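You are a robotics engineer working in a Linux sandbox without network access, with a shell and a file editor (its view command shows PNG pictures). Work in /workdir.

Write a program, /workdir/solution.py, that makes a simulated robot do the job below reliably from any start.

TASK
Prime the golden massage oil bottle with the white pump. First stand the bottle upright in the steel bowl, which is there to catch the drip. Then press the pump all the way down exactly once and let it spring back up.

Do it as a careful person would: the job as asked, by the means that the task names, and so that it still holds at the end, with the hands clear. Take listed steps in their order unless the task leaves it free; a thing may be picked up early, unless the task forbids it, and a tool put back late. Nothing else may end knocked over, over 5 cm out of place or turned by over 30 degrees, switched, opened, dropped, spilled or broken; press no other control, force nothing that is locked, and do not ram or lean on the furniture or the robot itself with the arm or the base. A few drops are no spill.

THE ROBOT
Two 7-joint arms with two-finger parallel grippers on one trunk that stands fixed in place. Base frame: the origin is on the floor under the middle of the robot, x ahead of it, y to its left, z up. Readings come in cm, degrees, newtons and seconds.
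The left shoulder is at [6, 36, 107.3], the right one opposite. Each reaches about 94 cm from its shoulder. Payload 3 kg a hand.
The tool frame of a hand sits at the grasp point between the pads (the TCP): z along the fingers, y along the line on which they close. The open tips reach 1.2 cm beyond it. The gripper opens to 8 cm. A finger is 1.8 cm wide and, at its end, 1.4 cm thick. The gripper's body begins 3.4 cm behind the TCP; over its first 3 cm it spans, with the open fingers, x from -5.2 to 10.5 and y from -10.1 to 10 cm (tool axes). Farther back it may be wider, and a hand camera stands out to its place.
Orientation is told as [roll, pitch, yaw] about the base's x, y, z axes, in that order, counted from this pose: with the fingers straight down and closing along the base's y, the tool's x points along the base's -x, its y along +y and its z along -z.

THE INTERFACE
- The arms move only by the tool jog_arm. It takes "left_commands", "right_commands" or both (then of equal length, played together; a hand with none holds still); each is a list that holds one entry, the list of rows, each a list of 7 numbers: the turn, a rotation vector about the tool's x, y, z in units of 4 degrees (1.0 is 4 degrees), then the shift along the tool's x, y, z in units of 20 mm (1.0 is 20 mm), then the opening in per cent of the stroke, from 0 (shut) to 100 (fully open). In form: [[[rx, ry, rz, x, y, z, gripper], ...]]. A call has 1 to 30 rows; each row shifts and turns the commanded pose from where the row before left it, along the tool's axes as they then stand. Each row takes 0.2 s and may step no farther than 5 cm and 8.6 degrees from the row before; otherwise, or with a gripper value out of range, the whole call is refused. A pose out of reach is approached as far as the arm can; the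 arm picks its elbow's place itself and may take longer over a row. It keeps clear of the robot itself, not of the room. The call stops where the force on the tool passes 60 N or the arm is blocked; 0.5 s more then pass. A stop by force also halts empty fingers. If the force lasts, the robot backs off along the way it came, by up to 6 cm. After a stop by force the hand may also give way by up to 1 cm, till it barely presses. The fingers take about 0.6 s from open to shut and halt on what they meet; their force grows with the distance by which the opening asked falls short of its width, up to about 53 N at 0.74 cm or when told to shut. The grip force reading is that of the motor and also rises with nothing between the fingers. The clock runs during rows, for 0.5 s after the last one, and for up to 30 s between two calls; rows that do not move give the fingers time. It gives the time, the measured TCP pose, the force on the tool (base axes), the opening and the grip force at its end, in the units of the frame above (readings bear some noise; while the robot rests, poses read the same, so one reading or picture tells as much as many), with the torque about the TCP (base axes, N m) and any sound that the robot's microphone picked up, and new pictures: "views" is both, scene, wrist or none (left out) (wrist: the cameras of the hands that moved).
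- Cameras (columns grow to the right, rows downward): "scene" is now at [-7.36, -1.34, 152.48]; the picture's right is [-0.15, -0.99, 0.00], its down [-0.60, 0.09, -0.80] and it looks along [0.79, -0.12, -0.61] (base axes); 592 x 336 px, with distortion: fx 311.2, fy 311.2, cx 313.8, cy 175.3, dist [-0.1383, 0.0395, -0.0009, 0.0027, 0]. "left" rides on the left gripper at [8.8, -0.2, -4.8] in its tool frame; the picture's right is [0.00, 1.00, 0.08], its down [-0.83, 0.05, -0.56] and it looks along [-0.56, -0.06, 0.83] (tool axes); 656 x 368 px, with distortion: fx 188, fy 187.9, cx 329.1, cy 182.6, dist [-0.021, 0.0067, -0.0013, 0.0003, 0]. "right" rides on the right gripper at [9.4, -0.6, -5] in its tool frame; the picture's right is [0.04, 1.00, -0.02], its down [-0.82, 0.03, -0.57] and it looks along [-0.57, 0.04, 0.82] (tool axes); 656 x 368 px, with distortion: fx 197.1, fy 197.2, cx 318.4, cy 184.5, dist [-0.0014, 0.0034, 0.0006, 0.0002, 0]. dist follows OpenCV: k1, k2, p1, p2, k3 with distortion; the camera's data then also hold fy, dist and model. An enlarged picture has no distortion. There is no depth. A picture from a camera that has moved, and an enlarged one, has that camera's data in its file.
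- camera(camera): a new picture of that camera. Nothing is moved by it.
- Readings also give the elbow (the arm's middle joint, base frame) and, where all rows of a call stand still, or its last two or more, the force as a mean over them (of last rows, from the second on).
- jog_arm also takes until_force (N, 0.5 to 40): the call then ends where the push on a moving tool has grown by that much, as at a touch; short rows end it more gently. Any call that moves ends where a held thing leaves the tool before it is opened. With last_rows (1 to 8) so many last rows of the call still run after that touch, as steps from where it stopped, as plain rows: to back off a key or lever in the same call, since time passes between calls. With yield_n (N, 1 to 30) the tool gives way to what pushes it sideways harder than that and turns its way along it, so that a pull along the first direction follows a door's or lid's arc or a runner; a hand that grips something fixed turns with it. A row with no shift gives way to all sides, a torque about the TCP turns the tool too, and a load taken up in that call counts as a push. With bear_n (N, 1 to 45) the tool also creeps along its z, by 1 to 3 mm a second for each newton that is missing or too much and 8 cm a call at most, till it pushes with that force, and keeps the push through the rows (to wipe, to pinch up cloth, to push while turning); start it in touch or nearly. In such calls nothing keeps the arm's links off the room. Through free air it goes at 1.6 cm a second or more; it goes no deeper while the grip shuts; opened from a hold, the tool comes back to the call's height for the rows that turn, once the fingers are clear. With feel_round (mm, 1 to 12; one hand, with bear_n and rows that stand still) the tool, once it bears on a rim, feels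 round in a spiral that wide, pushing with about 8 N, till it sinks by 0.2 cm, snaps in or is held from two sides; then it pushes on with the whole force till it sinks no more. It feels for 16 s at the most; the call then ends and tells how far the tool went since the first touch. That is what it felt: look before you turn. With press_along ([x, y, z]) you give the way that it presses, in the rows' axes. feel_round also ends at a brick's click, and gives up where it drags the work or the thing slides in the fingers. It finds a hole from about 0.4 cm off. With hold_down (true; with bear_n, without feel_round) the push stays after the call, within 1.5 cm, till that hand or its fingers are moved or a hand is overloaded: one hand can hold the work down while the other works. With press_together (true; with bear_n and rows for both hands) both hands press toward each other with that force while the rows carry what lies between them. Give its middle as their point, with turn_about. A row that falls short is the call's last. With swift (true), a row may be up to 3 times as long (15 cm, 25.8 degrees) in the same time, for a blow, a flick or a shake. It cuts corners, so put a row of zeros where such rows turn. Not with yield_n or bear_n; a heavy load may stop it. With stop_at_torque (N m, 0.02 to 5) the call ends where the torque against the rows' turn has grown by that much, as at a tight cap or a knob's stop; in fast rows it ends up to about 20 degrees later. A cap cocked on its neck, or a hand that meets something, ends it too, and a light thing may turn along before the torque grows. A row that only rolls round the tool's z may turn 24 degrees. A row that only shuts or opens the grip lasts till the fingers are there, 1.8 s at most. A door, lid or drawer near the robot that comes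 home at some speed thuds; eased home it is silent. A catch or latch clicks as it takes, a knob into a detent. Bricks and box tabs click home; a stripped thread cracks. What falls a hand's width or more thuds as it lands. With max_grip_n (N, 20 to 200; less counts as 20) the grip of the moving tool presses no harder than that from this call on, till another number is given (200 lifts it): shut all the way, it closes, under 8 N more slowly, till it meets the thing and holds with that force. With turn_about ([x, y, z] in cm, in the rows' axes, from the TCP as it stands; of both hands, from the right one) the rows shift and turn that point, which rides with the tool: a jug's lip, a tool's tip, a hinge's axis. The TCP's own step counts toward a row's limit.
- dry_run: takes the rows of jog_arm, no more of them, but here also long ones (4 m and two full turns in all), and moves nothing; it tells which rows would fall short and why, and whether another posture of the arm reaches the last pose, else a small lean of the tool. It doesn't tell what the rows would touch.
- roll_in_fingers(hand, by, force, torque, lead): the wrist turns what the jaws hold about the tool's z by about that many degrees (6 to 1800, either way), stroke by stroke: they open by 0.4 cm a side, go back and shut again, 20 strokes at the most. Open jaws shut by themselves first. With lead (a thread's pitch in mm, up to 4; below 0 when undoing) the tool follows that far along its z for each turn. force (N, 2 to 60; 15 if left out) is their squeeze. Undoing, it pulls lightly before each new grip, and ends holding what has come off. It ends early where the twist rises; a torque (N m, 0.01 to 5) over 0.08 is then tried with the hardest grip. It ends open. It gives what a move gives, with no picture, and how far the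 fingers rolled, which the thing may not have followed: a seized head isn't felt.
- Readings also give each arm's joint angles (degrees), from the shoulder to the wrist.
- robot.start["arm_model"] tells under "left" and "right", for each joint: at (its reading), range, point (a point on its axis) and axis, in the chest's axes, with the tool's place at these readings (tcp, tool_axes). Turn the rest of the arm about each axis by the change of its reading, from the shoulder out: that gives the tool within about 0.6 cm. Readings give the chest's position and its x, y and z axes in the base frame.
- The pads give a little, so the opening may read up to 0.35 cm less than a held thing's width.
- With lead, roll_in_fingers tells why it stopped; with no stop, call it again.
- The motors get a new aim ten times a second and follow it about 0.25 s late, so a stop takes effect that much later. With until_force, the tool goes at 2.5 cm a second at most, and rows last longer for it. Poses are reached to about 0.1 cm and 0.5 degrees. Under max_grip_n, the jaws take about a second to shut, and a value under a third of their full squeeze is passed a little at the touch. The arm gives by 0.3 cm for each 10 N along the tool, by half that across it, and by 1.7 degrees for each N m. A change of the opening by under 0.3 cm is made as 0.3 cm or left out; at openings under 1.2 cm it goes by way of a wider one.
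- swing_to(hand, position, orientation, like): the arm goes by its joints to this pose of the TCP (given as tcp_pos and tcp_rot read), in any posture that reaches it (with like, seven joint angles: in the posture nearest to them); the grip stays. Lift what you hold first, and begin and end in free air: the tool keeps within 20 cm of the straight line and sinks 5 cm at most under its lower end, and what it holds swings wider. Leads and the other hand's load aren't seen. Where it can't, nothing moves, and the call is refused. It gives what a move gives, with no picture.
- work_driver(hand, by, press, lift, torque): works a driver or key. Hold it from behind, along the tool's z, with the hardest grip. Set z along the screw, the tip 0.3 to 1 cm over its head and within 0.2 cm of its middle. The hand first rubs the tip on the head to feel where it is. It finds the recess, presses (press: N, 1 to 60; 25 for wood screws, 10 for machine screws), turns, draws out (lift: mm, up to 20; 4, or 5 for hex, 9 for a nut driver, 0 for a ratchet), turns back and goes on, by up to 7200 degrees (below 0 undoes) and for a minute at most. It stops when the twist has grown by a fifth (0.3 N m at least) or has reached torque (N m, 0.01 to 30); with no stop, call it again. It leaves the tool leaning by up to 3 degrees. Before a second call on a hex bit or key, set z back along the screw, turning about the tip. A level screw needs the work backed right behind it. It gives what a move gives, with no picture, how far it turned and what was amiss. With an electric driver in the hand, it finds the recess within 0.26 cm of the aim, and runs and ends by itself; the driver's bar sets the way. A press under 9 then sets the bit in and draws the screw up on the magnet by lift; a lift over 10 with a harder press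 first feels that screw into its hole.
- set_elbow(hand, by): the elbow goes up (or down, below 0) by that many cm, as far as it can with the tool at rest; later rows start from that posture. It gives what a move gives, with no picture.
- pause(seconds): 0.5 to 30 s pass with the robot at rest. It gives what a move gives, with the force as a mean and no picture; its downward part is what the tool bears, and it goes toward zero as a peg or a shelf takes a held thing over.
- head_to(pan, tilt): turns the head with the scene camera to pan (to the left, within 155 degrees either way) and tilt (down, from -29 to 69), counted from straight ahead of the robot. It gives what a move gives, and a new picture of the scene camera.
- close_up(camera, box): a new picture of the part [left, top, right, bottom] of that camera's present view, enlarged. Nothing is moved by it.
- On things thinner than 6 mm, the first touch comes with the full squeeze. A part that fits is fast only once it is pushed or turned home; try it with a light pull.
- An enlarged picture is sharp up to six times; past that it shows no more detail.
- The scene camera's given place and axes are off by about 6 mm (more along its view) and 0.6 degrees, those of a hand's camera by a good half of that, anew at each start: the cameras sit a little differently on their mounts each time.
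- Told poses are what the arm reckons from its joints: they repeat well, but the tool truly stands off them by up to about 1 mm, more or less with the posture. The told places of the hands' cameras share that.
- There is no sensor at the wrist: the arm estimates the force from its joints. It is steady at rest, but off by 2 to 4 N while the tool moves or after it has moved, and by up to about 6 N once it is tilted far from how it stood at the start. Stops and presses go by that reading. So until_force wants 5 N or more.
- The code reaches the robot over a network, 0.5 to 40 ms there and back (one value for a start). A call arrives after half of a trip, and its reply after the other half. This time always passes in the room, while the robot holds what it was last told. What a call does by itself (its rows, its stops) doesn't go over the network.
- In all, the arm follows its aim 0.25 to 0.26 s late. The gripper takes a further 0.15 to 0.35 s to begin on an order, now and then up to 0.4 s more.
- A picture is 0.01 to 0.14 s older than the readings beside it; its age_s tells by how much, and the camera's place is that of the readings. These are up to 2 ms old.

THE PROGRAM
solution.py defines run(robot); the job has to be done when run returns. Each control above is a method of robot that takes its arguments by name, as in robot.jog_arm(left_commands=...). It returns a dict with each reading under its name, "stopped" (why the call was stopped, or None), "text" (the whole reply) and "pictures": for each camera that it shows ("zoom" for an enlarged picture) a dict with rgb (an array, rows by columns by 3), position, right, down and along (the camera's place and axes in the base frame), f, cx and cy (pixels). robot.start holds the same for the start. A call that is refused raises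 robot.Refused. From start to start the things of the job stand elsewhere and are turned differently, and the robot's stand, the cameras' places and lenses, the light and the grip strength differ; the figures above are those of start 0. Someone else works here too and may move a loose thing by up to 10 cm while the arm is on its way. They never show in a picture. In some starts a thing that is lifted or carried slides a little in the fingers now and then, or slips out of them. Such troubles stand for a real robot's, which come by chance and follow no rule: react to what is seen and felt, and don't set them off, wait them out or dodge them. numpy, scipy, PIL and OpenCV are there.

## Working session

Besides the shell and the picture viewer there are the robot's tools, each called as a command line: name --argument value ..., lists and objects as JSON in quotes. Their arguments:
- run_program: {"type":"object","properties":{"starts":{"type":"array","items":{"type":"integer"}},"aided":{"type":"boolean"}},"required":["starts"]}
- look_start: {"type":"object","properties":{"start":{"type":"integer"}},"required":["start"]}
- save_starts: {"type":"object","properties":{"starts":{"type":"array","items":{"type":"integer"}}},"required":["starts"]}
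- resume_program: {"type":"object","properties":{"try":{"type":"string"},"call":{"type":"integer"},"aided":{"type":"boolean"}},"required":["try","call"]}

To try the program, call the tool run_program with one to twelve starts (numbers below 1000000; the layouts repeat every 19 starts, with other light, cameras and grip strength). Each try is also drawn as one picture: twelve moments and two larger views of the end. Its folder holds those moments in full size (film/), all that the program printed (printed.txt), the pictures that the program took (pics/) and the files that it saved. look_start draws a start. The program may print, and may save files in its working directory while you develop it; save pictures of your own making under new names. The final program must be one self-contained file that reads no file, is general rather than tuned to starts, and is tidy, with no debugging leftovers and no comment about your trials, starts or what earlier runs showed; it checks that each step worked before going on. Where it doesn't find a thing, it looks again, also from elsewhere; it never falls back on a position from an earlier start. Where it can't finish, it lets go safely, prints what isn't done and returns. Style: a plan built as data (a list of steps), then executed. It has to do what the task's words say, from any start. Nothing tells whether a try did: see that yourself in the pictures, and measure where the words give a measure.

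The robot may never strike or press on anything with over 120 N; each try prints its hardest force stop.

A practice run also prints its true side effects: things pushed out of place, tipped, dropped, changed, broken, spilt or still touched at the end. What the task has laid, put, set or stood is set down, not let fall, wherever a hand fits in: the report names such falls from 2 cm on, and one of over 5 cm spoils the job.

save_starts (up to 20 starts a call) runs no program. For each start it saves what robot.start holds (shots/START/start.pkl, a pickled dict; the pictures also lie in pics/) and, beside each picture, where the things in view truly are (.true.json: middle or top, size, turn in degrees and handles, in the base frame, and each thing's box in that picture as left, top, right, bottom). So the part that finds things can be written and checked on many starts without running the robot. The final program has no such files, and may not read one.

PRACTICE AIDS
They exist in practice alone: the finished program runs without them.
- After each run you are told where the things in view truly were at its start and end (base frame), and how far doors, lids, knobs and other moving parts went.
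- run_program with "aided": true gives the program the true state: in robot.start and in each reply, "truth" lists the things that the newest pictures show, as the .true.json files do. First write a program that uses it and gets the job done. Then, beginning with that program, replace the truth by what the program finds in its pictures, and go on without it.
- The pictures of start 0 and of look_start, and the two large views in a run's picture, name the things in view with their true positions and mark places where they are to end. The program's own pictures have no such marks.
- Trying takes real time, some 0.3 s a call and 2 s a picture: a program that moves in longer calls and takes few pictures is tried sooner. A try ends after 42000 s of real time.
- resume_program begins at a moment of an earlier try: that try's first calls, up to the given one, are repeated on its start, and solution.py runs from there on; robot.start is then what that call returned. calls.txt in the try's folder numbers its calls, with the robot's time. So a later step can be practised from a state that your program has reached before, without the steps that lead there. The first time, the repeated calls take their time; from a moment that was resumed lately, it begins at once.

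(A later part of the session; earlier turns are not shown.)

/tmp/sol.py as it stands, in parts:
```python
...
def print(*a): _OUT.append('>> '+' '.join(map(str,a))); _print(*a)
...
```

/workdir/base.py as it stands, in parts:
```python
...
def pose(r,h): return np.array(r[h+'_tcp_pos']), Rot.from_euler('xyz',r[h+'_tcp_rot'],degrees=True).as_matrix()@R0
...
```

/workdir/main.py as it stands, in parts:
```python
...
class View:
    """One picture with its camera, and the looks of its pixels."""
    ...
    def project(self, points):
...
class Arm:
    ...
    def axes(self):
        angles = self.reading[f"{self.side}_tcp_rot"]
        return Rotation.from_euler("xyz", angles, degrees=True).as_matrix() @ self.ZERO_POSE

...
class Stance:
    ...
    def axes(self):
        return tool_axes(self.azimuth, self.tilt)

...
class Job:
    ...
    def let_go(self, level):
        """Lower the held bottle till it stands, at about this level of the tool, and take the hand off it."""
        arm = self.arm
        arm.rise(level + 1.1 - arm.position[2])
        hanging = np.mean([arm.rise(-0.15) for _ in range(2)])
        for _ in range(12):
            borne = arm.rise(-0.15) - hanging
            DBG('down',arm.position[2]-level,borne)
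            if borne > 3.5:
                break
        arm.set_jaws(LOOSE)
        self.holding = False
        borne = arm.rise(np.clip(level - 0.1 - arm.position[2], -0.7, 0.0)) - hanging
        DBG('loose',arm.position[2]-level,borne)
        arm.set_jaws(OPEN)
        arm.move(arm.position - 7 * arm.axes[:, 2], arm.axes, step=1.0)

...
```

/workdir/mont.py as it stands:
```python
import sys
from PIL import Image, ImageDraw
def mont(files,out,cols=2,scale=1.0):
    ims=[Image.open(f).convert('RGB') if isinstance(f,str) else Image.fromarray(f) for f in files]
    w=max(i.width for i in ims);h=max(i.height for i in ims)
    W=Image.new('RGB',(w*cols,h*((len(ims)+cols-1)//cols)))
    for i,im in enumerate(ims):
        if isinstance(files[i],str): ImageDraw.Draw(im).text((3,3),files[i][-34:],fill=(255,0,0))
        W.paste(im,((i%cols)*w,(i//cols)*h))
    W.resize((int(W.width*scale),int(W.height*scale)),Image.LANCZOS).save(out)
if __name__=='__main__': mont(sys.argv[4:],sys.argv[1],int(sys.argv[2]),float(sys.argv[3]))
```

```bash
cd /workdir && cat > marg.py <<'E'
import sys,re
for f in sys.argv[1:]:
    L=open(f+'/out.txt').read().split('\n'); N=lambda l:[float(x) for x in re.findall(r'-?\d+\.?\d*',l)]
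    g=lambda t:[N(l) for l in L if l.startswith(t+' ')]
    mn=lambda t:f"{t[:4]} {min([x[-1] for x in g(t)] or [9]):.2f}"
    st=[l.split() for l in L if l.startswith('stance')]
    s=f"{f.split('start')[-1]:>5} {len(st)}{st[-1][1][0]}{st[-1][3]} "+' '.join(mn(t) for t in('bottle','bowl','pads','centre','pump','rim','unmoved','standing'))
    try: s+=f" sz {g('size')[-1][0]:.3f} w{[x[-1] for x in g('shut')]} hang{g('hang')[-1][3:]} dn{g('down')[-1]} ls{g('loose')[-1]} pr{g('press')[-1]}"
    except IndexError: pass
    print(s.replace(' 0.',' .').replace(', ',' '))
    for l in L:
        if l.startswith(('  stopped','  text','refused')): print('      ',l[:170])
E
python marg.py runs/013_*; grep -A14 'stand the bottle in' runs/013_start11/out.txt; for f in runs/013_*; do grep -m1 truth $f/out.txt | cut -d, -f8; grep '^shut' $f/out.txt; done | paste - -
```

```text
   11 2l34 bott .78 bowl .74 pads .88 cent .97 pump .92 rim .47 unmo .58 stan .53 sz 1.008 w[0.91] hang[-0.97 .25 .57 .91] dn[-0.01 5.15] ls[-0.15 8.95] pr[1.32 43.55]
   12 2r28 bott .73 bowl .75 pads .86 cent .94 pump .92 rim .64 unmo .38 stan .48 sz .999 w[0.93] hang[-0.46 -0.92 .59 .93] dn[-0.01 6.6] ls[-0.14 6.2] pr[1.25 46.45]
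   15 2l46 bott .71 bowl .72 pads .96 cent .97 pump .93 rim .61 unmo .48 stan .55 sz .993 w[0.92] hang[-0.79 .86 .55 .9] dn[-0.04 4.05] ls[-0.14 7.45] pr[1.28 44.95]
   17 2r28 bott .78 bowl .75 pads .88 cent .96 pump .92 rim .67 unmo .44 stan .52 sz 1.001 w[0.92] hang[-0.29 -0.5 .48 .92] dn[-0.03 7.6] ls[-0.15 8.8] pr[1.31 35.35]
    3 2l46 bott .74 bowl .75 pads .86 cent .95 pump .93 rim .47 unmo .44 stan .48 sz .997 w[0.91] hang[0.62 -0.23 .55 .91] dn[-0.0 4.4] ls[-0.17 8.3] pr[1.36 47.85]
    6 2l22 bott .60 bowl .70 pads .82 cent .97 pump .93 rim .68 unmo .38 stan .51 sz 1.007 w[0.93] hang[-0.37 .39 .65 .93] dn[0.05 4.9] ls[-0.12 9.2] pr[1.19 22.65]
## 46 stand the bottle in the bowl
  truth@48 ([70.6, -14.7, 107.6], 1, -85.0, [70.7, -14.7, 118.7], 0.0, [70.5, -14.8, 94.5])
rim [70.51 -14.70 90.98] 0.995 0.47
hang [0.00 0.00 0.14] [-0.97 0.25] 0.57 0.910
  truth@51 ([70.6, -14.8, 100.9], 0, -85.0, [70.6, -14.8, 111.9], 0.0, [70.5, -14.8, 94.5])
rim [70.45 -14.76 90.98] 1.004 0.63
down 0.64 -0.05
down 0.48 0.65
down 0.38 0.15
down 0.22 -0.35
down 0.08 -0.25
down 0.00 2.05
down -0.01 5.15
loose -0.15 8.95
## 66 check that the bottle stands upright in the bowl
 108.9]	shut [68.07 0.85 106.36] [-0.01 0.05 0.00] 0.910
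 109.9]	shut [70.45 5.13 107.34] [0.01 -0.02 -0.02] 0.930
 109.6]	shut [67.49 -1.17 106.99] [0.00 0.02 -0.04] 0.920
 108.0]	shut [62.06 4.66 105.54] [0.03 0.01 0.03] 0.920
 108.0]	shut [81.49 3.09 105.46] [-0.00 -0.03 -0.01] 0.910
 108.1]	shut [80.71 14.38 105.47] [0.01 -0.07 0.04] 0.930
```

```bash
cd /workdir && grep -A42 '## 66' runs/013_start11/out.txt | grep -v '^press' ; grep '^press' runs/013_start11/out.txt | cut -c7- | tr '\n' ';'
```

```text
## 66 check that the bottle stands upright in the bowl
  truth@68 ([70.2, -15.2, 98.3], 0, -85.0, [70.2, -15.2, 109.4], 0.0, [70.5, -14.9, 94.5])
centre [70.39 -15.09 92.43] 0.967
pump [70.20 -15.16 109.46] 0.917
rim [70.42 -14.77 90.98] 1.003 0.89
pump [70.17 -15.20 109.36] 0.917
standing [-0.24 -0.43 0.48] [-0.05 0.02 0.00] 0.53
## 72 press the pump all the way down once
unmoved [0.05 0.05 3.45] [0.01 -0.10 0.00] 0.62
## 96 check that the pump has sprung back
  truth@99 ([70.2, -15.3, 98.3], 0, -85.0, [70.2, -15.3, 109.4], 0.0, [70.5, -14.9, 94.5])
pump [70.17 -15.25 109.38] 0.917
## 100 take the hand away
>> Done: the bottle stands in the bowl, and its pump was pressed once and is up again.
-0.33 0.25;-0.07 -0.45;0.01 2.95;0.13 5.75;0.24 8.25;0.34 11.45;0.46 14.05;0.58 16.35;0.68 18.25;0.75 21.25;0.88 24.15;0.966 26.25;1.096 30.15;1.22 33.45;1.31 35.35;1.32 39.45;1.32 43.55;
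```

View /workdir/runs/013_start11/film.png

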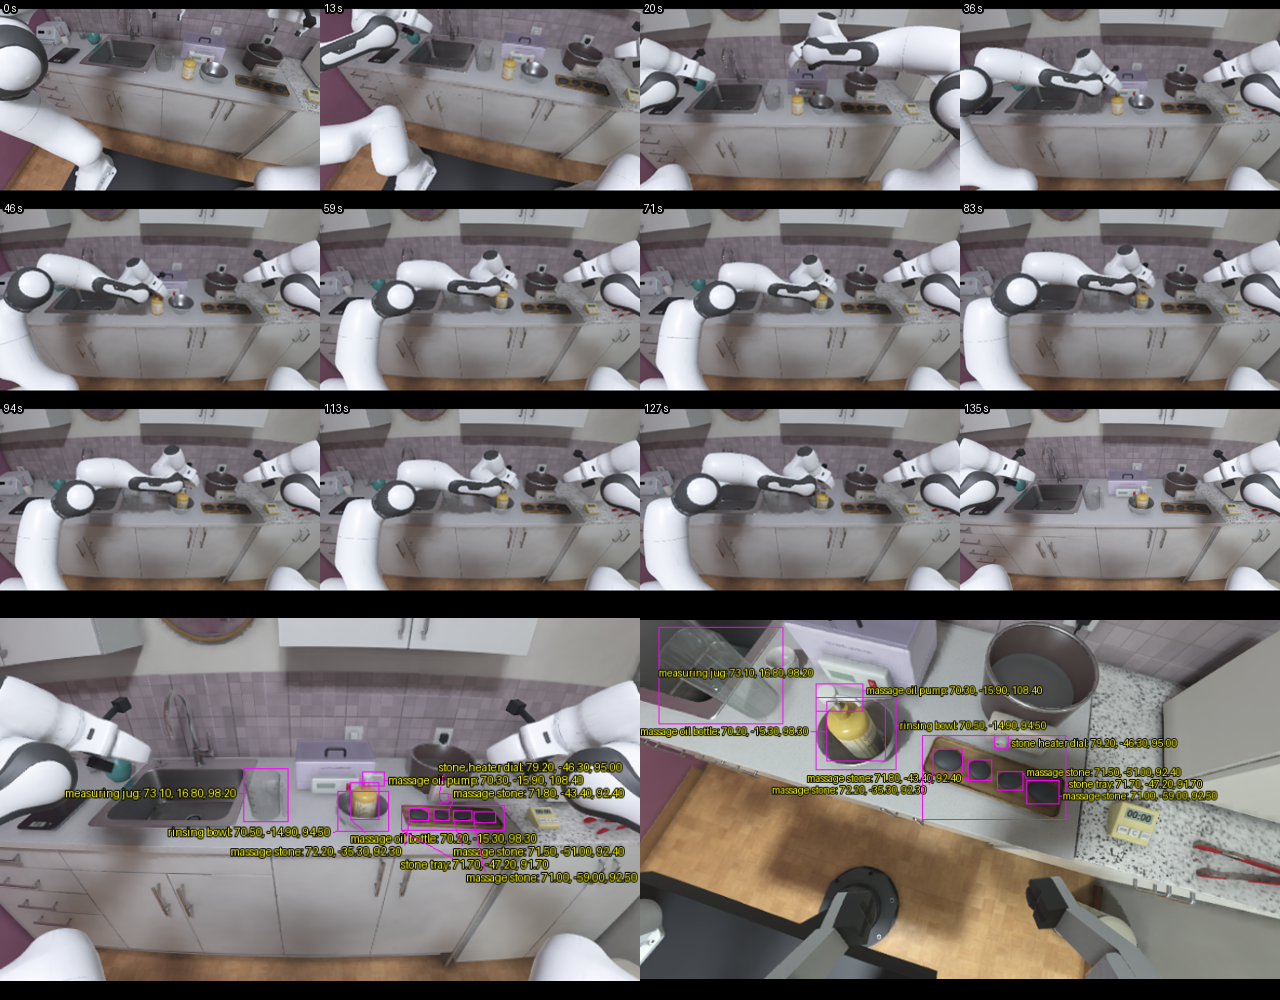

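```bash
cd /workdir && sed -i 's/np.clip(level - 0.1 - arm.position\[2\], -0.7, 0.0)/np.clip(level - arm.position[2], -0.7, 0.3)/' main.py && cat main.py devlog.py > solution.py; grep -n "0.7, 0.3" main.py
```

```text
576:        borne = arm.rise(np.clip(level - arm.position[2], -0.7, 0.3)) - hanging
```

run_program --starts '[100,101,102,103,104,105,106,107,108,109]' --aided true

```text
start 100: the program ran to its end; ended at 130 s after 99 calls; force stops 0; side effects: none; picture: runs/014_start100/film.png
truly, at the start (base frame, cm): massage oil bottle middle [78.2, 5.5, 97.9], turned 177.0 degrees; rinsing bowl middle [68.1, -10.2, 94.6], turned 164.0 degrees; massage oil pump middle [78.2, 6.1, 108.0], slid to -0.0 (shut 0.0, open 1.3); measuring jug middle [70.3, 23.4, 98.3], turned -32.0 degrees; massage stone middle [70.8, -27.9, 92.4], turned 100.0 degrees
truly, at the end (base frame, cm): massage oil bottle middle [68.1, -10.1, 98.4], turned 157.0 degrees; rinsing bowl middle [68.1, -10.2, 94.6], turned 164.0 degrees; massage oil pump middle [68.4, -9.5, 108.5], slid to -0.0 (shut 0.0, open 1.3); measuring jug middle [70.3, 23.4, 98.3], turned -32.0 degrees; massage stone middle [72.2, -43.4, 92.6], turned 109.0 degrees; massage stone middle [71.8, -35.9, 92.6], turned 100.0 degrees; stone tray middle [71.9, -39.7, 91.8], turned 94.0 degrees; massage stone middle [72.8, -51.4, 92.6], turned 92.0 degrees; massage stone middle [70.8, -27.9, 92.4], turned 100.0 degrees; stone heater dial middle [81.7, -43.2, 95.1], turned to 0.0 degrees (shut 0.0, open 140.0)
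truly, parts that move: massage oil pump slides from 0 (shut) to 13 (open) mm: -0 at the start, -0 to 13 on the way, -0 at the end; stone heater dial turns from 0 (shut) to 140 (open) degrees: 0 at the start, 0 to 0 on the way, 0 at the end; paraffin bath lid turns from 0 (shut) to 92 (open) degrees: -0 at the start, -0 to -0 on the way, -0 at the end; paraffin bath power switch turns from -7 (shut) to 7 (open) degrees: -7 at the start, -7 to -7 on the way, -7 at the end
Done: the bottle stands in the bowl, and its pump was pressed once and is up again.

start 101: the program ran to its end; ended at 119 s after 95 calls; force stops 0; side effects: none; picture: runs/014_start101/film.png
truly, at the start (base frame, cm): massage oil bottle middle [80.8, 14.3, 97.0], turned -104.0 degrees; rinsing bowl middle [73.3, -3.6, 93.7], turned -7.0 degrees; massage oil pump middle [80.1, 14.5, 107.1], slid to -0.0 (shut 0.0, open 1.3); measuring jug middle [69.9, 27.5, 97.4], turned -71.0 degrees
truly, at the end (base frame, cm): massage oil bottle middle [73.3, -3.6, 97.5], turned -123.0 degrees; rinsing bowl middle [73.3, -3.6, 93.7], turned -7.0 degrees; massage oil pump middle [72.8, -3.3, 107.6], slid to -0.0 (shut 0.0, open 1.3); measuring jug middle [69.9, 27.5, 97.4], turned -71.0 degrees; massage stone middle [77.3, -37.6, 91.6], turned 112.0 degrees; massage stone middle [78.3, -45.6, 91.6], turned 95.0 degrees; massage stone middle [76.3, -30.1, 91.6], turned 105.0 degrees; stone tray middle [76.8, -33.9, 90.9], turned 97.0 degrees
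truly, parts that move: massage oil pump slides from 0 (shut) to 13 (open) mm: -0 at the start, -0 to 13 on the way, -0 at the end; paraffin bath lid turns from 0 (shut) to 92 (open) degrees: -0 at the start, -0 to -0 on the way, -0 at the end; paraffin bath power switch turns from -7 (shut) to 7 (open) degrees: -7 at the start, -7 to -7 on the way, -7 at the end; stone heater dial turns from 0 (shut) to 140 (open) degrees: 0 at the start, 0 to 0 on the way, 0 at the end
Done: the bottle stands in the bowl, and its pump was pressed once and is up again.

start 102: the program ran to its end; ended at 145 s after 120 calls; force stops 0; side effects: none; picture: runs/014_start102/film.png
truly, at the start (base frame, cm): massage oil bottle middle [76.0, 13.0, 98.1], turned -158.0 degrees; rinsing bowl middle [73.2, -2.4, 94.8], turned 109.0 degrees; massage oil pump middle [75.8, 13.6, 108.2], slid to -0.0 (shut 0.0, open 1.3); measuring jug middle [68.5, 24.9, 98.5], turned -110.0 degrees
truly, at the end (base frame, cm): massage oil bottle middle [73.0, -2.2, 98.6], turned 170.0 degrees; rinsing bowl middle [73.2, -2.4, 94.8], turned 109.0 degrees; massage oil pump middle [73.2, -1.5, 108.7], slid to -0.0 (shut 0.0, open 1.3); measuring jug middle [68.5, 24.9, 98.5], turned -110.0 degrees; massage stone middle [68.2, -37.3, 92.8], turned 117.0 degrees; massage stone middle [69.8, -45.2, 92.7], turned 100.0 degrees; massage stone middle [66.5, -29.9, 92.7], turned 110.0 degrees; stone tray middle [67.3, -33.7, 92.0], turned 102.0 degrees; massage stone middle [64.6, -22.1, 92.6], turned 108.0 degrees; stone heater dial middle [79.6, -34.3, 95.3], turned to 0.0 degrees (shut 0.0, open 140.0); treatment timer minute key middle [69.1, -66.7, 93.8], slid to -0.0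 (shut 0.0, open 0.2)
truly, parts that move: massage oil pump slides from 0 (shut) to 13 (open) mm: -0 at the start, -0 to 13 on the way, -0 at the end; stone heater dial turns from 0 (shut) to 140 (open) degrees: 0 at the start, 0 to 0 on the way, 0 at the end; treatment timer minute key slides from 0 (shut) to 2 (open) mm: -0 at the start, -0 to -0 on the way, -0 at the end; paraffin bath lid turns from 0 (shut) to 92 (open) degrees: -0 at the start, -0 to -0 on the way, -0 at the end; paraffin bath power switch turns from -7 (shut) to 7 (open) degrees: -7 at the start, -7 to -7 on the way, -7 at the end
Could not grip the stem of the pump: the bottle has been moved.
Done: the bottle stands in the bowl, and its pump was pressed once and is up again.

start 103: the program ran to its end; ended at 121 s after 98 calls; force stops 0; side effects: none; picture: runs/014_start103/film.png
truly, at the start (base frame, cm): massage oil bottle middle [76.2, -1.3, 97.6], turned 160.0 degrees; rinsing bowl middle [68.5, -16.3, 94.3], turned -115.0 degrees; massage oil pump middle [76.4, -0.7, 107.6], slid to -0.0 (shut 0.0, open 1.3); massage stone middle [66.6, -35.3, 92.0], turned 86.0 degrees; massage stone middle [65.6, -43.3, 92.3], turned 87.0 degrees; measuring jug middle [74.9, 16.5, 98.0], turned -91.0 degrees; stone tray middle [64.9, -47.0, 91.5], turned 81.0 degrees; massage stone middle [64.4, -50.8, 92.2], turned 96.0 degrees; paraffin bath power switch middle [84.0, -17.6, 95.0], turned to -7.0 degrees (shut -7.0, open 7.0); stone heater dial middle [74.1, -51.2, 94.8], turned to 0.0 degrees (shut 0.0, open 140.0)
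truly, at the end (base frame, cm): massage oil bottle middle [68.5, -16.2, 98.1], turned 141.0 degrees; rinsing bowl middle [68.5, -16.3, 94.3], turned -115.0 degrees; massage oil pump middle [68.9, -15.7, 108.1], slid to -0.0 (shut 0.0, open 1.3); massage stone middle [65.6, -43.3, 92.3], turned 87.0 degrees; massage stone middle [64.4, -50.8, 92.2], turned 96.0 degrees; stone tray middle [64.9, -47.0, 91.5], turned 81.0 degrees; massage stone middle [66.6, -35.3, 92.0], turned 86.0 degrees; massage stone middle [63.1, -58.7, 92.2], turned 79.0 degrees; stone heater dial middle [74.1, -51.2, 94.8], turned to 0.0 degrees (shut 0.0, open 140.0); measuring jug middle [74.9, 16.5, 98.0], turned -91.0 degrees
truly, parts that move: massage oil pump slides from 0 (shut) to 13 (open) mm: -0 at the start, -0 to 13 on the way, -0 at the end; paraffin bath power switch turns from -7 (shut) to 7 (open) degrees: -7 at the start, -7 to -7 on the way, -7 at the end; stone heater dial turns from 0 (shut) to 140 (open) degrees: 0 at the start, 0 to 0 on the way, 0 at the end; paraffin bath lid turns from 0 (shut) to 92 (open) degrees: -0 at the start, -0 to -0 on the way, -0 at the end
Done: the bottle stands in the bowl, and its pump was pressed once and is up again.

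start 104: the program ran to its end; ended at 158 s after 127 calls; force stops 0; side effects: none; picture: runs/014_start104/film.png
truly, at the start (base frame, cm): massage oil bottle middle [66.0, 11.6, 97.9], turned -15.0 degrees; rinsing bowl middle [80.5, 0.0, 94.6], turned 107.0 degrees; massage oil pump middle [65.8, 11.0, 107.9], slid to -0.0 (shut 0.0, open 1.3)
truly, at the end (base frame, cm): massage oil bottle middle [80.4, 0.0, 98.4], turned 10.0 degrees; rinsing bowl middle [80.5, 0.0, 94.6], turned 107.0 degrees; massage oil pump middle [80.6, -0.6, 108.4], slid to -0.0 (shut 0.0, open 1.3); measuring jug middle [77.2, 30.4, 98.3], turned -19.0 degrees; massage stone middle [75.5, -36.4, 92.5], turned 109.0 degrees; massage stone middle [76.0, -44.4, 92.5], turned 92.0 degrees; massage stone middle [74.9, -28.8, 92.5], turned 102.0 degrees; stone tray middle [75.2, -32.6, 91.8], turned 94.0 degrees
truly, parts that move: massage oil pump slides from 0 (shut) to 13 (open) mm: -0 at the start, -0 to 13 on the way, -0 at the end; paraffin bath power switch turns from -7 (shut) to 7 (open) degrees: -7 at the start, -7 to -7 on the way, -7 at the end; paraffin bath lid turns from 0 (shut) to 92 (open) degrees: -0 at the start, -0 to -0 on the way, -0 at the end; stone heater dial turns from 0 (shut) to 140 (open) degrees: 0 at the start, 0 to 0 on the way, 0 at the end
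Could not grip the stem of the pump: the bottle has been moved.
Done: the bottle stands in the bowl, and its pump was pressed once and is up again.

start 105: the program ran to its end; ended at 128 s after 100 calls; force stops 0; side effects: none; picture: runs/014_start105/film.png
truly, at the start (base frame, cm): massage oil bottle middle [75.1, 7.8, 98.1], turned 159.0 degrees; rinsing bowl middle [67.6, -9.4, 94.7], turned 90.0 degrees; massage oil pump middle [75.4, 8.4, 108.1], slid to -0.0 (shut 0.0, open 1.3); measuring jug middle [70.3, 25.3, 98.5], turned -86.0 degrees
truly, at the end (base frame, cm): massage oil bottle middle [67.6, -9.3, 98.6], turned 140.0 degrees; rinsing bowl middle [67.6, -9.4, 94.7], turned 90.0 degrees; massage oil pump middle [68.0, -8.8, 108.6], slid to -0.0 (shut 0.0, open 1.3); measuring jug middle [70.3, 25.3, 98.5], turned -86.0 degrees; massage stone middle [69.3, -38.3, 92.8], turned 101.0 degrees; massage stone middle [69.8, -45.9, 92.6], turned 109.0 degrees; stone tray middle [69.5, -42.1, 91.9], turned 95.0 degrees; massage stone middle [68.4, -30.2, 92.4], turned 100.0 degrees; massage stone middle [70.4, -53.8, 92.6], turned 92.0 degrees; stone heater dial middle [83.1, -40.9, 95.2], turned to 0.0 degrees (shut 0.0, open 140.0)
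truly, parts that move: massage oil pump slides from 0 (shut) to 13 (open) mm: -0 at the start, -0 to 13 on the way, -0 at the end; stone heater dial turns from 0 (shut) to 140 (open) degrees: 0 at the start, 0 to 0 on the way, 0 at the end; paraffin bath power switch turns from -7 (shut) to 7 (open) degrees: -7 at the start, -7 to -7 on the way, -7 at the end; paraffin bath lid turns from 0 (shut) to 92 (open) degrees: -0 at the start, -0 to -0 on the way, -0 at the end
Done: the bottle stands in the bowl, and its pump was pressed once and is up again.

start 106: the program ran to its end; ended at 266 s after 293 calls; force stops 0; side effects: none; picture: runs/014_start106/film.png
truly, at the start (base frame, cm): massage oil bottle middle [68.1, 0.8, 97.8], turned -1.0 degrees; rinsing bowl middle [70.5, -14.8, 94.5], turned -3.0 degrees; massage oil pump middle [68.1, 0.1, 107.9], slid to -0.0 (shut 0.0, open 1.3)
truly, at the end (base frame, cm): massage oil bottle middle [70.8, 3.7, 97.8], turned 9.0 degrees; rinsing bowl middle [70.5, -14.8, 94.5], turned -3.0 degrees; massage oil pump middle [70.9, 3.0, 107.9], slid to -0.0 (shut 0.0, open 1.3); measuring jug middle [73.1, 16.8, 98.2], turned -127.0 degrees; paraffin bath lid middle [97.5, -6.6, 104.7], turned to -0.0 degrees (shut 0.0, open 92.0); paraffin bath power switch middle [84.9, -11.8, 95.2], turned to -7.0 degrees (shut -7.0, open 7.0); oil bowl middle [87.0, 16.7, 92.8], turned 145.0 degrees; paraffin bath middle [96.2, -6.7, 97.5], turned -89.0 degrees; massage stone middle [71.8, -43.4, 92.4], turned 95.0 degrees; massage stone middle [71.5, -50.9, 92.4], turned 102.0 degrees; massage stone middle [72.2, -35.3, 92.3], turned 92.0 degrees; stone tray middle [71.7, -47.2, 91.7], turned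 87.0 degrees; stone heater dial middle [79.2, -46.3, 95.0], turned to 0.0 degrees (shut 0.0, open 140.0); massage stone middle [71.0, -59.0, 92.5], turned 84.0 degrees
truly, parts that move: massage oil pump slides from 0 (shut) to 13 (open) mm: -0 at the start, -0 to 1.4 on the way, -0 at the end; stone heater dial turns from 0 (shut) to 140 (open) degrees: 0 at the start, 0 to 0 on the way, 0 at the end; paraffin bath power switch turns from -7 (shut) to 7 (open) degrees: -7 at the start, -7 to -7 on the way, -7 at the end; paraffin bath lid turns from 0 (shut) to 92 (open) degrees: -0 at the start, -0 to -0 on the way, -0 at the end
Could not grip the stem of the pump: the pump's stem is not between the pads.
Could not grip the stem of the pump: the pump's stem is not between the pads.
Could not grip the stem of the pump: the pump's stem is not between the pads.
Could not grip the stem of the pump: the pump's stem is not between the pads.
Could not measure the bottle from above: the bottle has been moved.
Could not grip the stem of the pump: the pump's stem is not between the pads.
Could not measure the bowl from above: the bowl is not seen from the hand.
Could not grip the stem of the pump: the pump's stem is not between the pads.
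Not done: grip the stem of the pump; lift the bottle; stand the bottle in the bowl; check that the bottle stands upright in the bowl; press the pump all the way down once; check that the pump has sprung back; take the hand away.

start 107: the program ran to its end; ended at 148 s after 128 calls; force stops 0; side effects: none; picture: runs/014_start107/film.png
truly, at the start (base frame, cm): massage oil bottle middle [70.6, 5.1, 98.8], turned 98.0 degrees; rinsing bowl middle [75.4, -9.4, 95.5], turned -89.0 degrees; massage oil pump middle [71.2, 5.2, 108.9], slid to -0.0 (shut 0.0, open 1.3); measuring jug middle [77.8, 23.6, 99.2], turned -21.0 degrees
truly, at the end (base frame, cm): massage oil bottle middle [75.2, -9.4, 99.3], turned 93.0 degrees; rinsing bowl middle [75.4, -9.4, 95.5], turned -89.0 degrees; massage oil pump middle [75.9, -9.3, 109.4], slid to -0.0 (shut 0.0, open 1.3); massage stone middle [68.0, -46.7, 93.4], turned 99.0 degrees; massage stone middle [68.9, -39.2, 93.5], turned 90.0 degrees; stone tray middle [68.3, -42.9, 92.7], turned 84.0 degrees; massage stone middle [67.1, -54.6, 93.5], turned 82.0 degrees; massage stone middle [69.4, -31.1, 93.3], turned 89.0 degrees; measuring jug middle [77.8, 23.6, 99.2], turned -21.0 degrees; stone heater dial middle [80.3, -44.5, 96.0], turned to 0.0 degrees (shut 0.0, open 140.0)
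truly, parts that move: massage oil pump slides from 0 (shut) to 13 (open) mm: -0 at the start, -0 to 13 on the way, -0 at the end; stone heater dial turns from 0 (shut) to 140 (open) degrees: 0 at the start, 0 to 0 on the way, 0 at the end; paraffin bath power switch turns from -7 (shut) to 7 (open) degrees: -7 at the start, -7 to -7 on the way, -7 at the end; paraffin bath lid turns from 0 (shut) to 92 (open) degrees: -0 at the start, -0 to -0 on the way, -0 at the end
Could not grip the stem of the pump: the bottle has been moved.
Done: the bottle stands in the bowl, and its pump was pressed once and is up again.

start 108: the program ran to its end; ended at 119 s after 97 calls; force stops 0; side effects: none; picture: runs/014_start108/film.png
truly, at the start (base frame, cm): massage oil bottle middle [80.7, -5.1, 98.4], turned 86.0 degrees; rinsing bowl middle [69.4, -20.8, 95.1], turned -9.0 degrees; massage oil pump middle [81.4, -5.2, 108.5], slid to -0.0 (shut 0.0, open 1.3)
truly, at the end (base frame, cm): massage oil bottle middle [69.4, -20.2, 98.9], turned 81.0 degrees; rinsing bowl middle [69.4, -20.6, 95.1], turned -9.0 degrees; massage oil pump middle [70.0, -20.3, 109.0], slid to -0.0 (shut 0.0, open 1.3); massage stone middle [72.3, -48.4, 93.0], turned 88.0 degrees; massage stone middle [73.2, -40.4, 92.9], turned 87.0 degrees; massage stone middle [71.1, -55.9, 93.0], turned 97.0 degrees; stone tray middle [71.6, -52.1, 92.3], turned 82.0 degrees; stone heater dial middle [80.0, -52.0, 95.6], turned to 0.0 degrees (shut 0.0, open 140.0); massage stone middle [69.9, -63.8, 93.0], turned 79.0 degrees
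truly, parts that move: massage oil pump slides from 0 (shut) to 13 (open) mm: -0 at the start, -0 to 13 on the way, -0 at the end; stone heater dial turns from 0 (shut) to 140 (open) degrees: 0 at the start, 0 to 0 on the way, 0 at the end; paraffin bath power switch turns from -7 (shut) to 7 (open) degrees: -7 at the start, -7 to -7 on the way, -7 at the end; paraffin bath lid turns from 0 (shut) to 92 (open) degrees: -0 at the start, -0 to -0 on the way, -0 at the end
Done: the bottle stands in the bowl, and its pump was pressed once and is up again.

start 109: the program ran to its end; ended at 115 s after 95 calls; force stops 0; side effects: none; picture: runs/014_start109/film.png
truly, at the start (base frame, cm): massage oil bottle middle [76.6, 9.5, 97.8], turned -163.0 degrees; rinsing bowl middle [79.9, -6.2, 94.5], turned 72.0 degrees; massage oil pump middle [76.5, 10.1, 107.8], slid to -0.0 (shut 0.0, open 1.3); measuring jug middle [74.0, 23.3, 98.2], turned -35.0 degrees
truly, at the end (base frame, cm): massage oil bottle middle [79.7, -5.9, 98.3], turned 167.0 degrees; rinsing bowl middle [79.9, -6.1, 94.5], turned 72.0 degrees; massage oil pump middle [79.9, -5.3, 108.3], slid to -0.0 (shut 0.0, open 1.3); massage stone middle [72.6, -39.5, 92.4], turned 110.0 degrees; measuring jug middle [74.0, 23.3, 98.2], turned -35.0 degrees; massage stone middle [73.3, -47.5, 92.3], turned 93.0 degrees; massage stone middle [71.8, -31.9, 92.3], turned 103.0 degrees; stone tray middle [72.2, -35.7, 91.6], turned 95.0 degrees; massage stone middle [71.0, -23.9, 92.2], turned 100.0 degrees
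truly, parts that move: massage oil pump slides from 0 (shut) to 13 (open) mm: -0 at the start, -0 to 13 on the way, -0 at the end; paraffin bath power switch turns from -7 (shut) to 7 (open) degrees: -7 at the start, -7 to -7 on the way, -7 at the end; paraffin bath lid turns from 0 (shut) to 92 (open) degrees: -0 at the start, -0 to -0 on the way, -0 at the end; stone heater dial turns from 0 (shut) to 140 (open) degrees: 0 at the start, 0 to 0 on the way, 0 at the end
Done: the bottle stands in the bowl, and its pump was pressed once and is up again.
```

```bash
cd /workdir && python marg.py runs/014_*; grep -E '^(shut|pads|size|stance|  truth|pump|rim)' runs/014_start106/out.txt | head -36 | cut -c1-100; python - <<'E'
import pickle; from mont import mont
L=pickle.load(open('runs/014_start106/log.pkl','rb'))
Z=[l for l in L if l['cam']=='left']; print([(l['tag'],l['zoom']) for l in Z[:22]])
zs=[l for l in Z if l['zoom']]
mont([l['pic']['rgb'] for l in zs[:4]]+[l['pic']['rgb'] for l in Z[15:17]],'/tmp/m.png',3,.8)
E
```

```text
  100 2r34 bott .70 bowl .72 pads .34 cent .95 pump .92 rim .62 unmo .38 stan .50 sz 1.008 w[0.91] hang[-1.5 -1.12 .35 .92] dn[0.09 5.2] ls[-0.09 5.7] pr[1.3 47.75]
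  101 2l22 bott .68 bowl .73 pads .96 cent .97 pump .93 rim .68 unmo .57 stan .48 sz .994 w[0.9] hang[-0.63 .5 .7 .9] dn[0.03 5.35] ls[-0.15 4.75] pr[1.23 20.6]
  102 4r34 bott .57 bowl .73 pads .75 cent .96 pump .93 rim .60 unmo .14 stan .48 sz 1.003 w[0.94] hang[-0.34 -0.74 .57 .94] dn[0.04 4.55] ls[0.01 8.55] pr[1.15 35.6]
  103 2r28 bott .74 bowl .63 pads .59 cent .96 pump .92 rim .60 unmo .37 stan .55 sz 1.002 w[0.9] hang[-1.01 -0.88 .37 .9] dn[-0.02 6.5] ls[-0.13 7.8] pr[1.28 27.9]
  104 4l34 bott .71 bowl .75 pads .72 cent .72 pump .92 rim .52 unmo .00 stan .46 sz 1.001 w[0.9] hang[-1.57 -0.23 .48 .9] dn[0.03 7.5] ls[-0.09 8.5] pr[1.24 47.15]
  105 2r28 bott .80 bowl .74 pads .75 cent .96 pump .92 rim .62 unmo .49 stan .56 sz 1.004 w[0.92] hang[-1.17 .31 .62 .92] dn[-0.02 3.95] ls[-0.04 8.15] pr[1.34 49.7]
  106 16l34 bott .83 bowl .72 pads .08 cent .96 pump .92 rim .79 unmo .45 stan 9.00
  107 4r34 bott .62 bowl .78 pads .33 cent .69 pump .92 rim .72 unmo .22 stan .54 sz 1.002 w[0.89] hang[0.37 .3 .57 .89] dn[0.04 4.95] ls[-0.06 8.55] pr[1.26 49.85]
  108 2r28 bott .55 bowl .75 pads .69 cent .94 pump .92 rim .61 unmo .43 stan .55 sz .999 w[0.92] hang[-0.79 .08 .57 .92] dn[-0.04 4.65] ls[-0.09 5.95] pr[1.25 17.05]
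  109 2r40 bott .72 bowl .75 pads .96 cent .96 pump .93 rim .57 unmo .47 stan .48 sz 1.004 w[0.94] hang[-0.76 -1.02 .57 .94] dn[-0.09 5.5] ls[-0.09 6.5] pr[1.26 25.05]
  truth@1 ([68.1, 0.8, 97.8], 0, -91.0, [68.1, 0.8, 108.9], 0.0, [70.5, -14.8, 94.5])
stance right 30.46 28 None [-45.20 10.10 80.10 100.50 -13.90 50.00 -171.80]
pads right [-0.33 0.16 0.07] 0.85
pump [68.02 0.69 108.84] 0.925
stance left -44.65 34 270.00 [-54.80 20.00 89.60 105.40 -17.10 41.50 -186.40]
pads left [1.93 -0.74 -1.85] 0.21
rim [71.55 -14.11 90.94] 1.092 0.87
pads left [1.93 -0.74 -1.85] 0.15
pump [69.23 1.16 112.23] 0.925
pump [69.26 1.080 112.22] 0.925
size 1.001
shut [69.16 1.050 109.79] [-0.10 -0.03 0.09] 2.81
stance left -28.90 34 None [-53.50 7.00 85.40 106.20 -11.80 39.30 -172.30]
  truth@51 ([68.8, 1.4, 97.8], 0, -91.0, [68.8, 1.4, 108.9], 0.0, [70.5, -14.8, 94.5])
pads left [1.93 -0.74 -1.85] 0.09
pump [69.76 2.15 112.25] 0.925
stance left -42.97 34 270.00 [-56.00 19.20 89.50 104.30 -15.90 42.40 -187.10]
pads left [1.93 -0.74 -1.85] 0.17
rim [71.51 -14.09 94.35] 0.992 0.87
pads left [1.93 -0.74 -1.85] 0.11
pump [69.88 1.86 112.24] 0.925
pump [69.87 1.83 112.21] 0.925
size 1.003
  truth@85 ([68.8, 1.4, 97.8], 0, -90.0, [68.8, 1.4, 108.9], 0.02, [70.5, -14.8, 94.5])
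shut [69.81 1.83 109.34] [-0.06 0.00 -0.05] 2.91
stance left -28.15 34 None [-50.10 7.20 81.30 105.40 -12.40 39.90 -171.90]
  truth@92 ([69.5, 2.1, 97.8], 0, -88.0, [69.5, 2.1, 108.9], 0.0, [70.5, -14.8, 94.5])
pads left [1.93 -0.74 -1.85] 0.15
pump [70.47 2.84 112.25] 0.925
stance left -42.22 34 270.00 [-54.50 19.60 87.60 103.30 -16.60 43.00 -186.50]
pads left [1.93 -0.74 -1.85] 0.10
rim [71.47 -14.12 94.35] 0.993 0.84
pads left [1.93 -0.74 -1.85] 0.12
pump [70.60 2.59 112.24] 0.925
pump [70.61 2.52 112.23] 0.925
size 1.001
[('1', False), ('18', False), ('19', True), ('20', False), ('22', False), ('23', True), ('25', False), ('26', True), ('28', False), ('29', True), ('32', False), ('34', False), ('36', False), ('38', False), ('40', False), ('42', False), ('44', False), ('51', False), ('52', True), ('54', False), ('55', True), ('59', False)]
```

View /tmp/m.png

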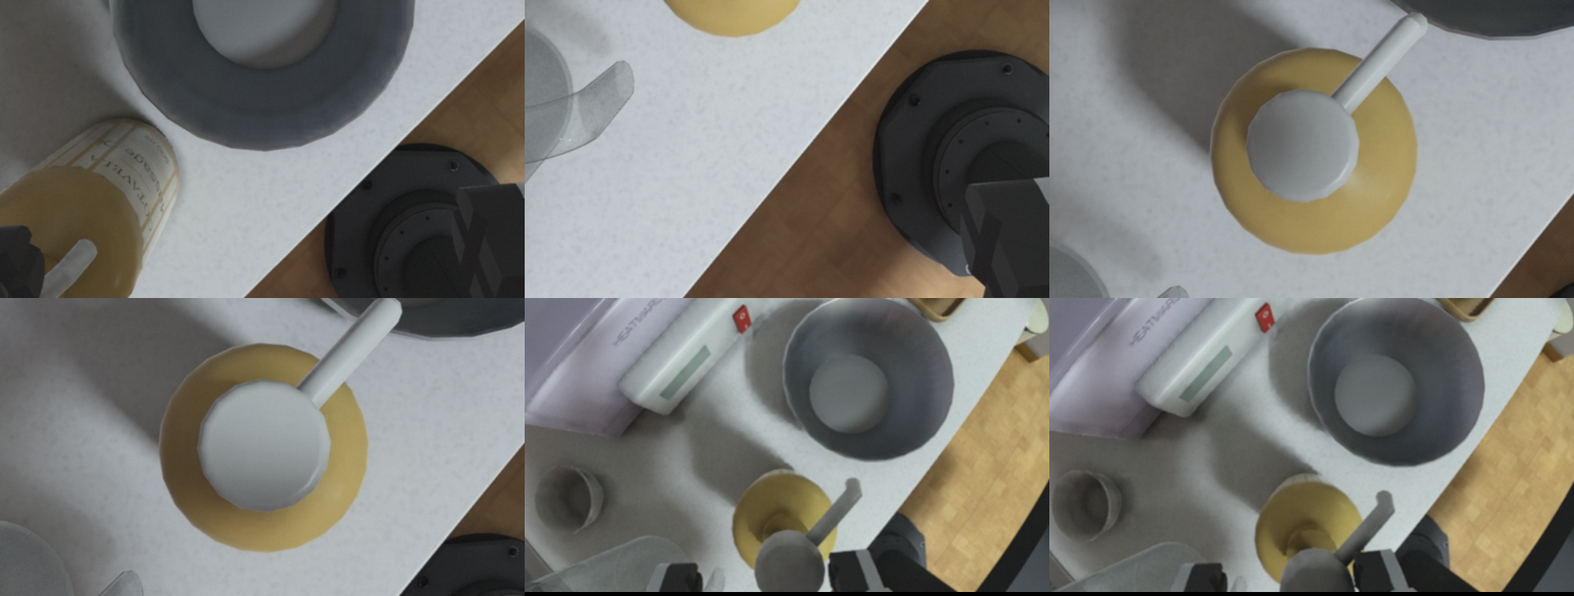

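```bash
cd /workdir && cat > t6.py <<'E'
import glob,pickle
import main; from main import *
from base import pose
from mont import mont
A=[];I=[]
for d in sorted(glob.glob('shots/*')):
    S=pickle.load(open(d+'/start.pkl','rb'))
    for h in('left','right'):
        p,R=pose(S,h); v=View(S['pictures'][h]); px=v.project(np.array([[0,4.5,.3],[0,-4.5,.3]])@R.T+p)
        A.append([*(R.T@(v.position-p)),*(R.T@v.axes[2]),v.focal[0],*px.ravel()]); I.append(S['pictures'][h]['rgb'][190:,130:530])
A=np.array(A); np.set_printoptions(suppress=True,linewidth=150); print(A.min(0).round(2),A.mean(0).round(2),A.max(0).round(2),A.std(0).round(2),sep='\n')
o=np.argsort(-A[:,[8,10]].max(1)); mont([I[i] for i in o[:12]],'/tmp/m.png',4,1)
l=pickle.load(open('runs/014_start106/log.pkl','rb')); l=[x for x in l if x['tag']=='18'][0]; p,R=pose(l['r'],'left'); v=View(l['pic']); print(R.T@(v.position-p),v.project(np.array([[0,4.5,.3],[0,-4.5,.3]])@R.T+p))
E
python t6.py
```

```text
[  8.57  -0.6   -5.39  -0.63  -0.07   0.77 158.5  376.91 226.82 173.7  241.18]
[  9.02   0.05  -4.98  -0.56   0.     0.83 203.81 422.92 281.48 230.59 281.17]
[  9.63   0.65  -4.52  -0.49   0.07   0.87 292.4  473.78 340.88 271.1  356.04]
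[ 0.28  0.36  0.19  0.04  0.04  0.03 28.96 22.45 20.25 22.86 21.65]
[ 9.35040414  0.59712472 -4.96809667] [[445.08109508 336.77784721]
 [174.7418177  357.62456273]]
```

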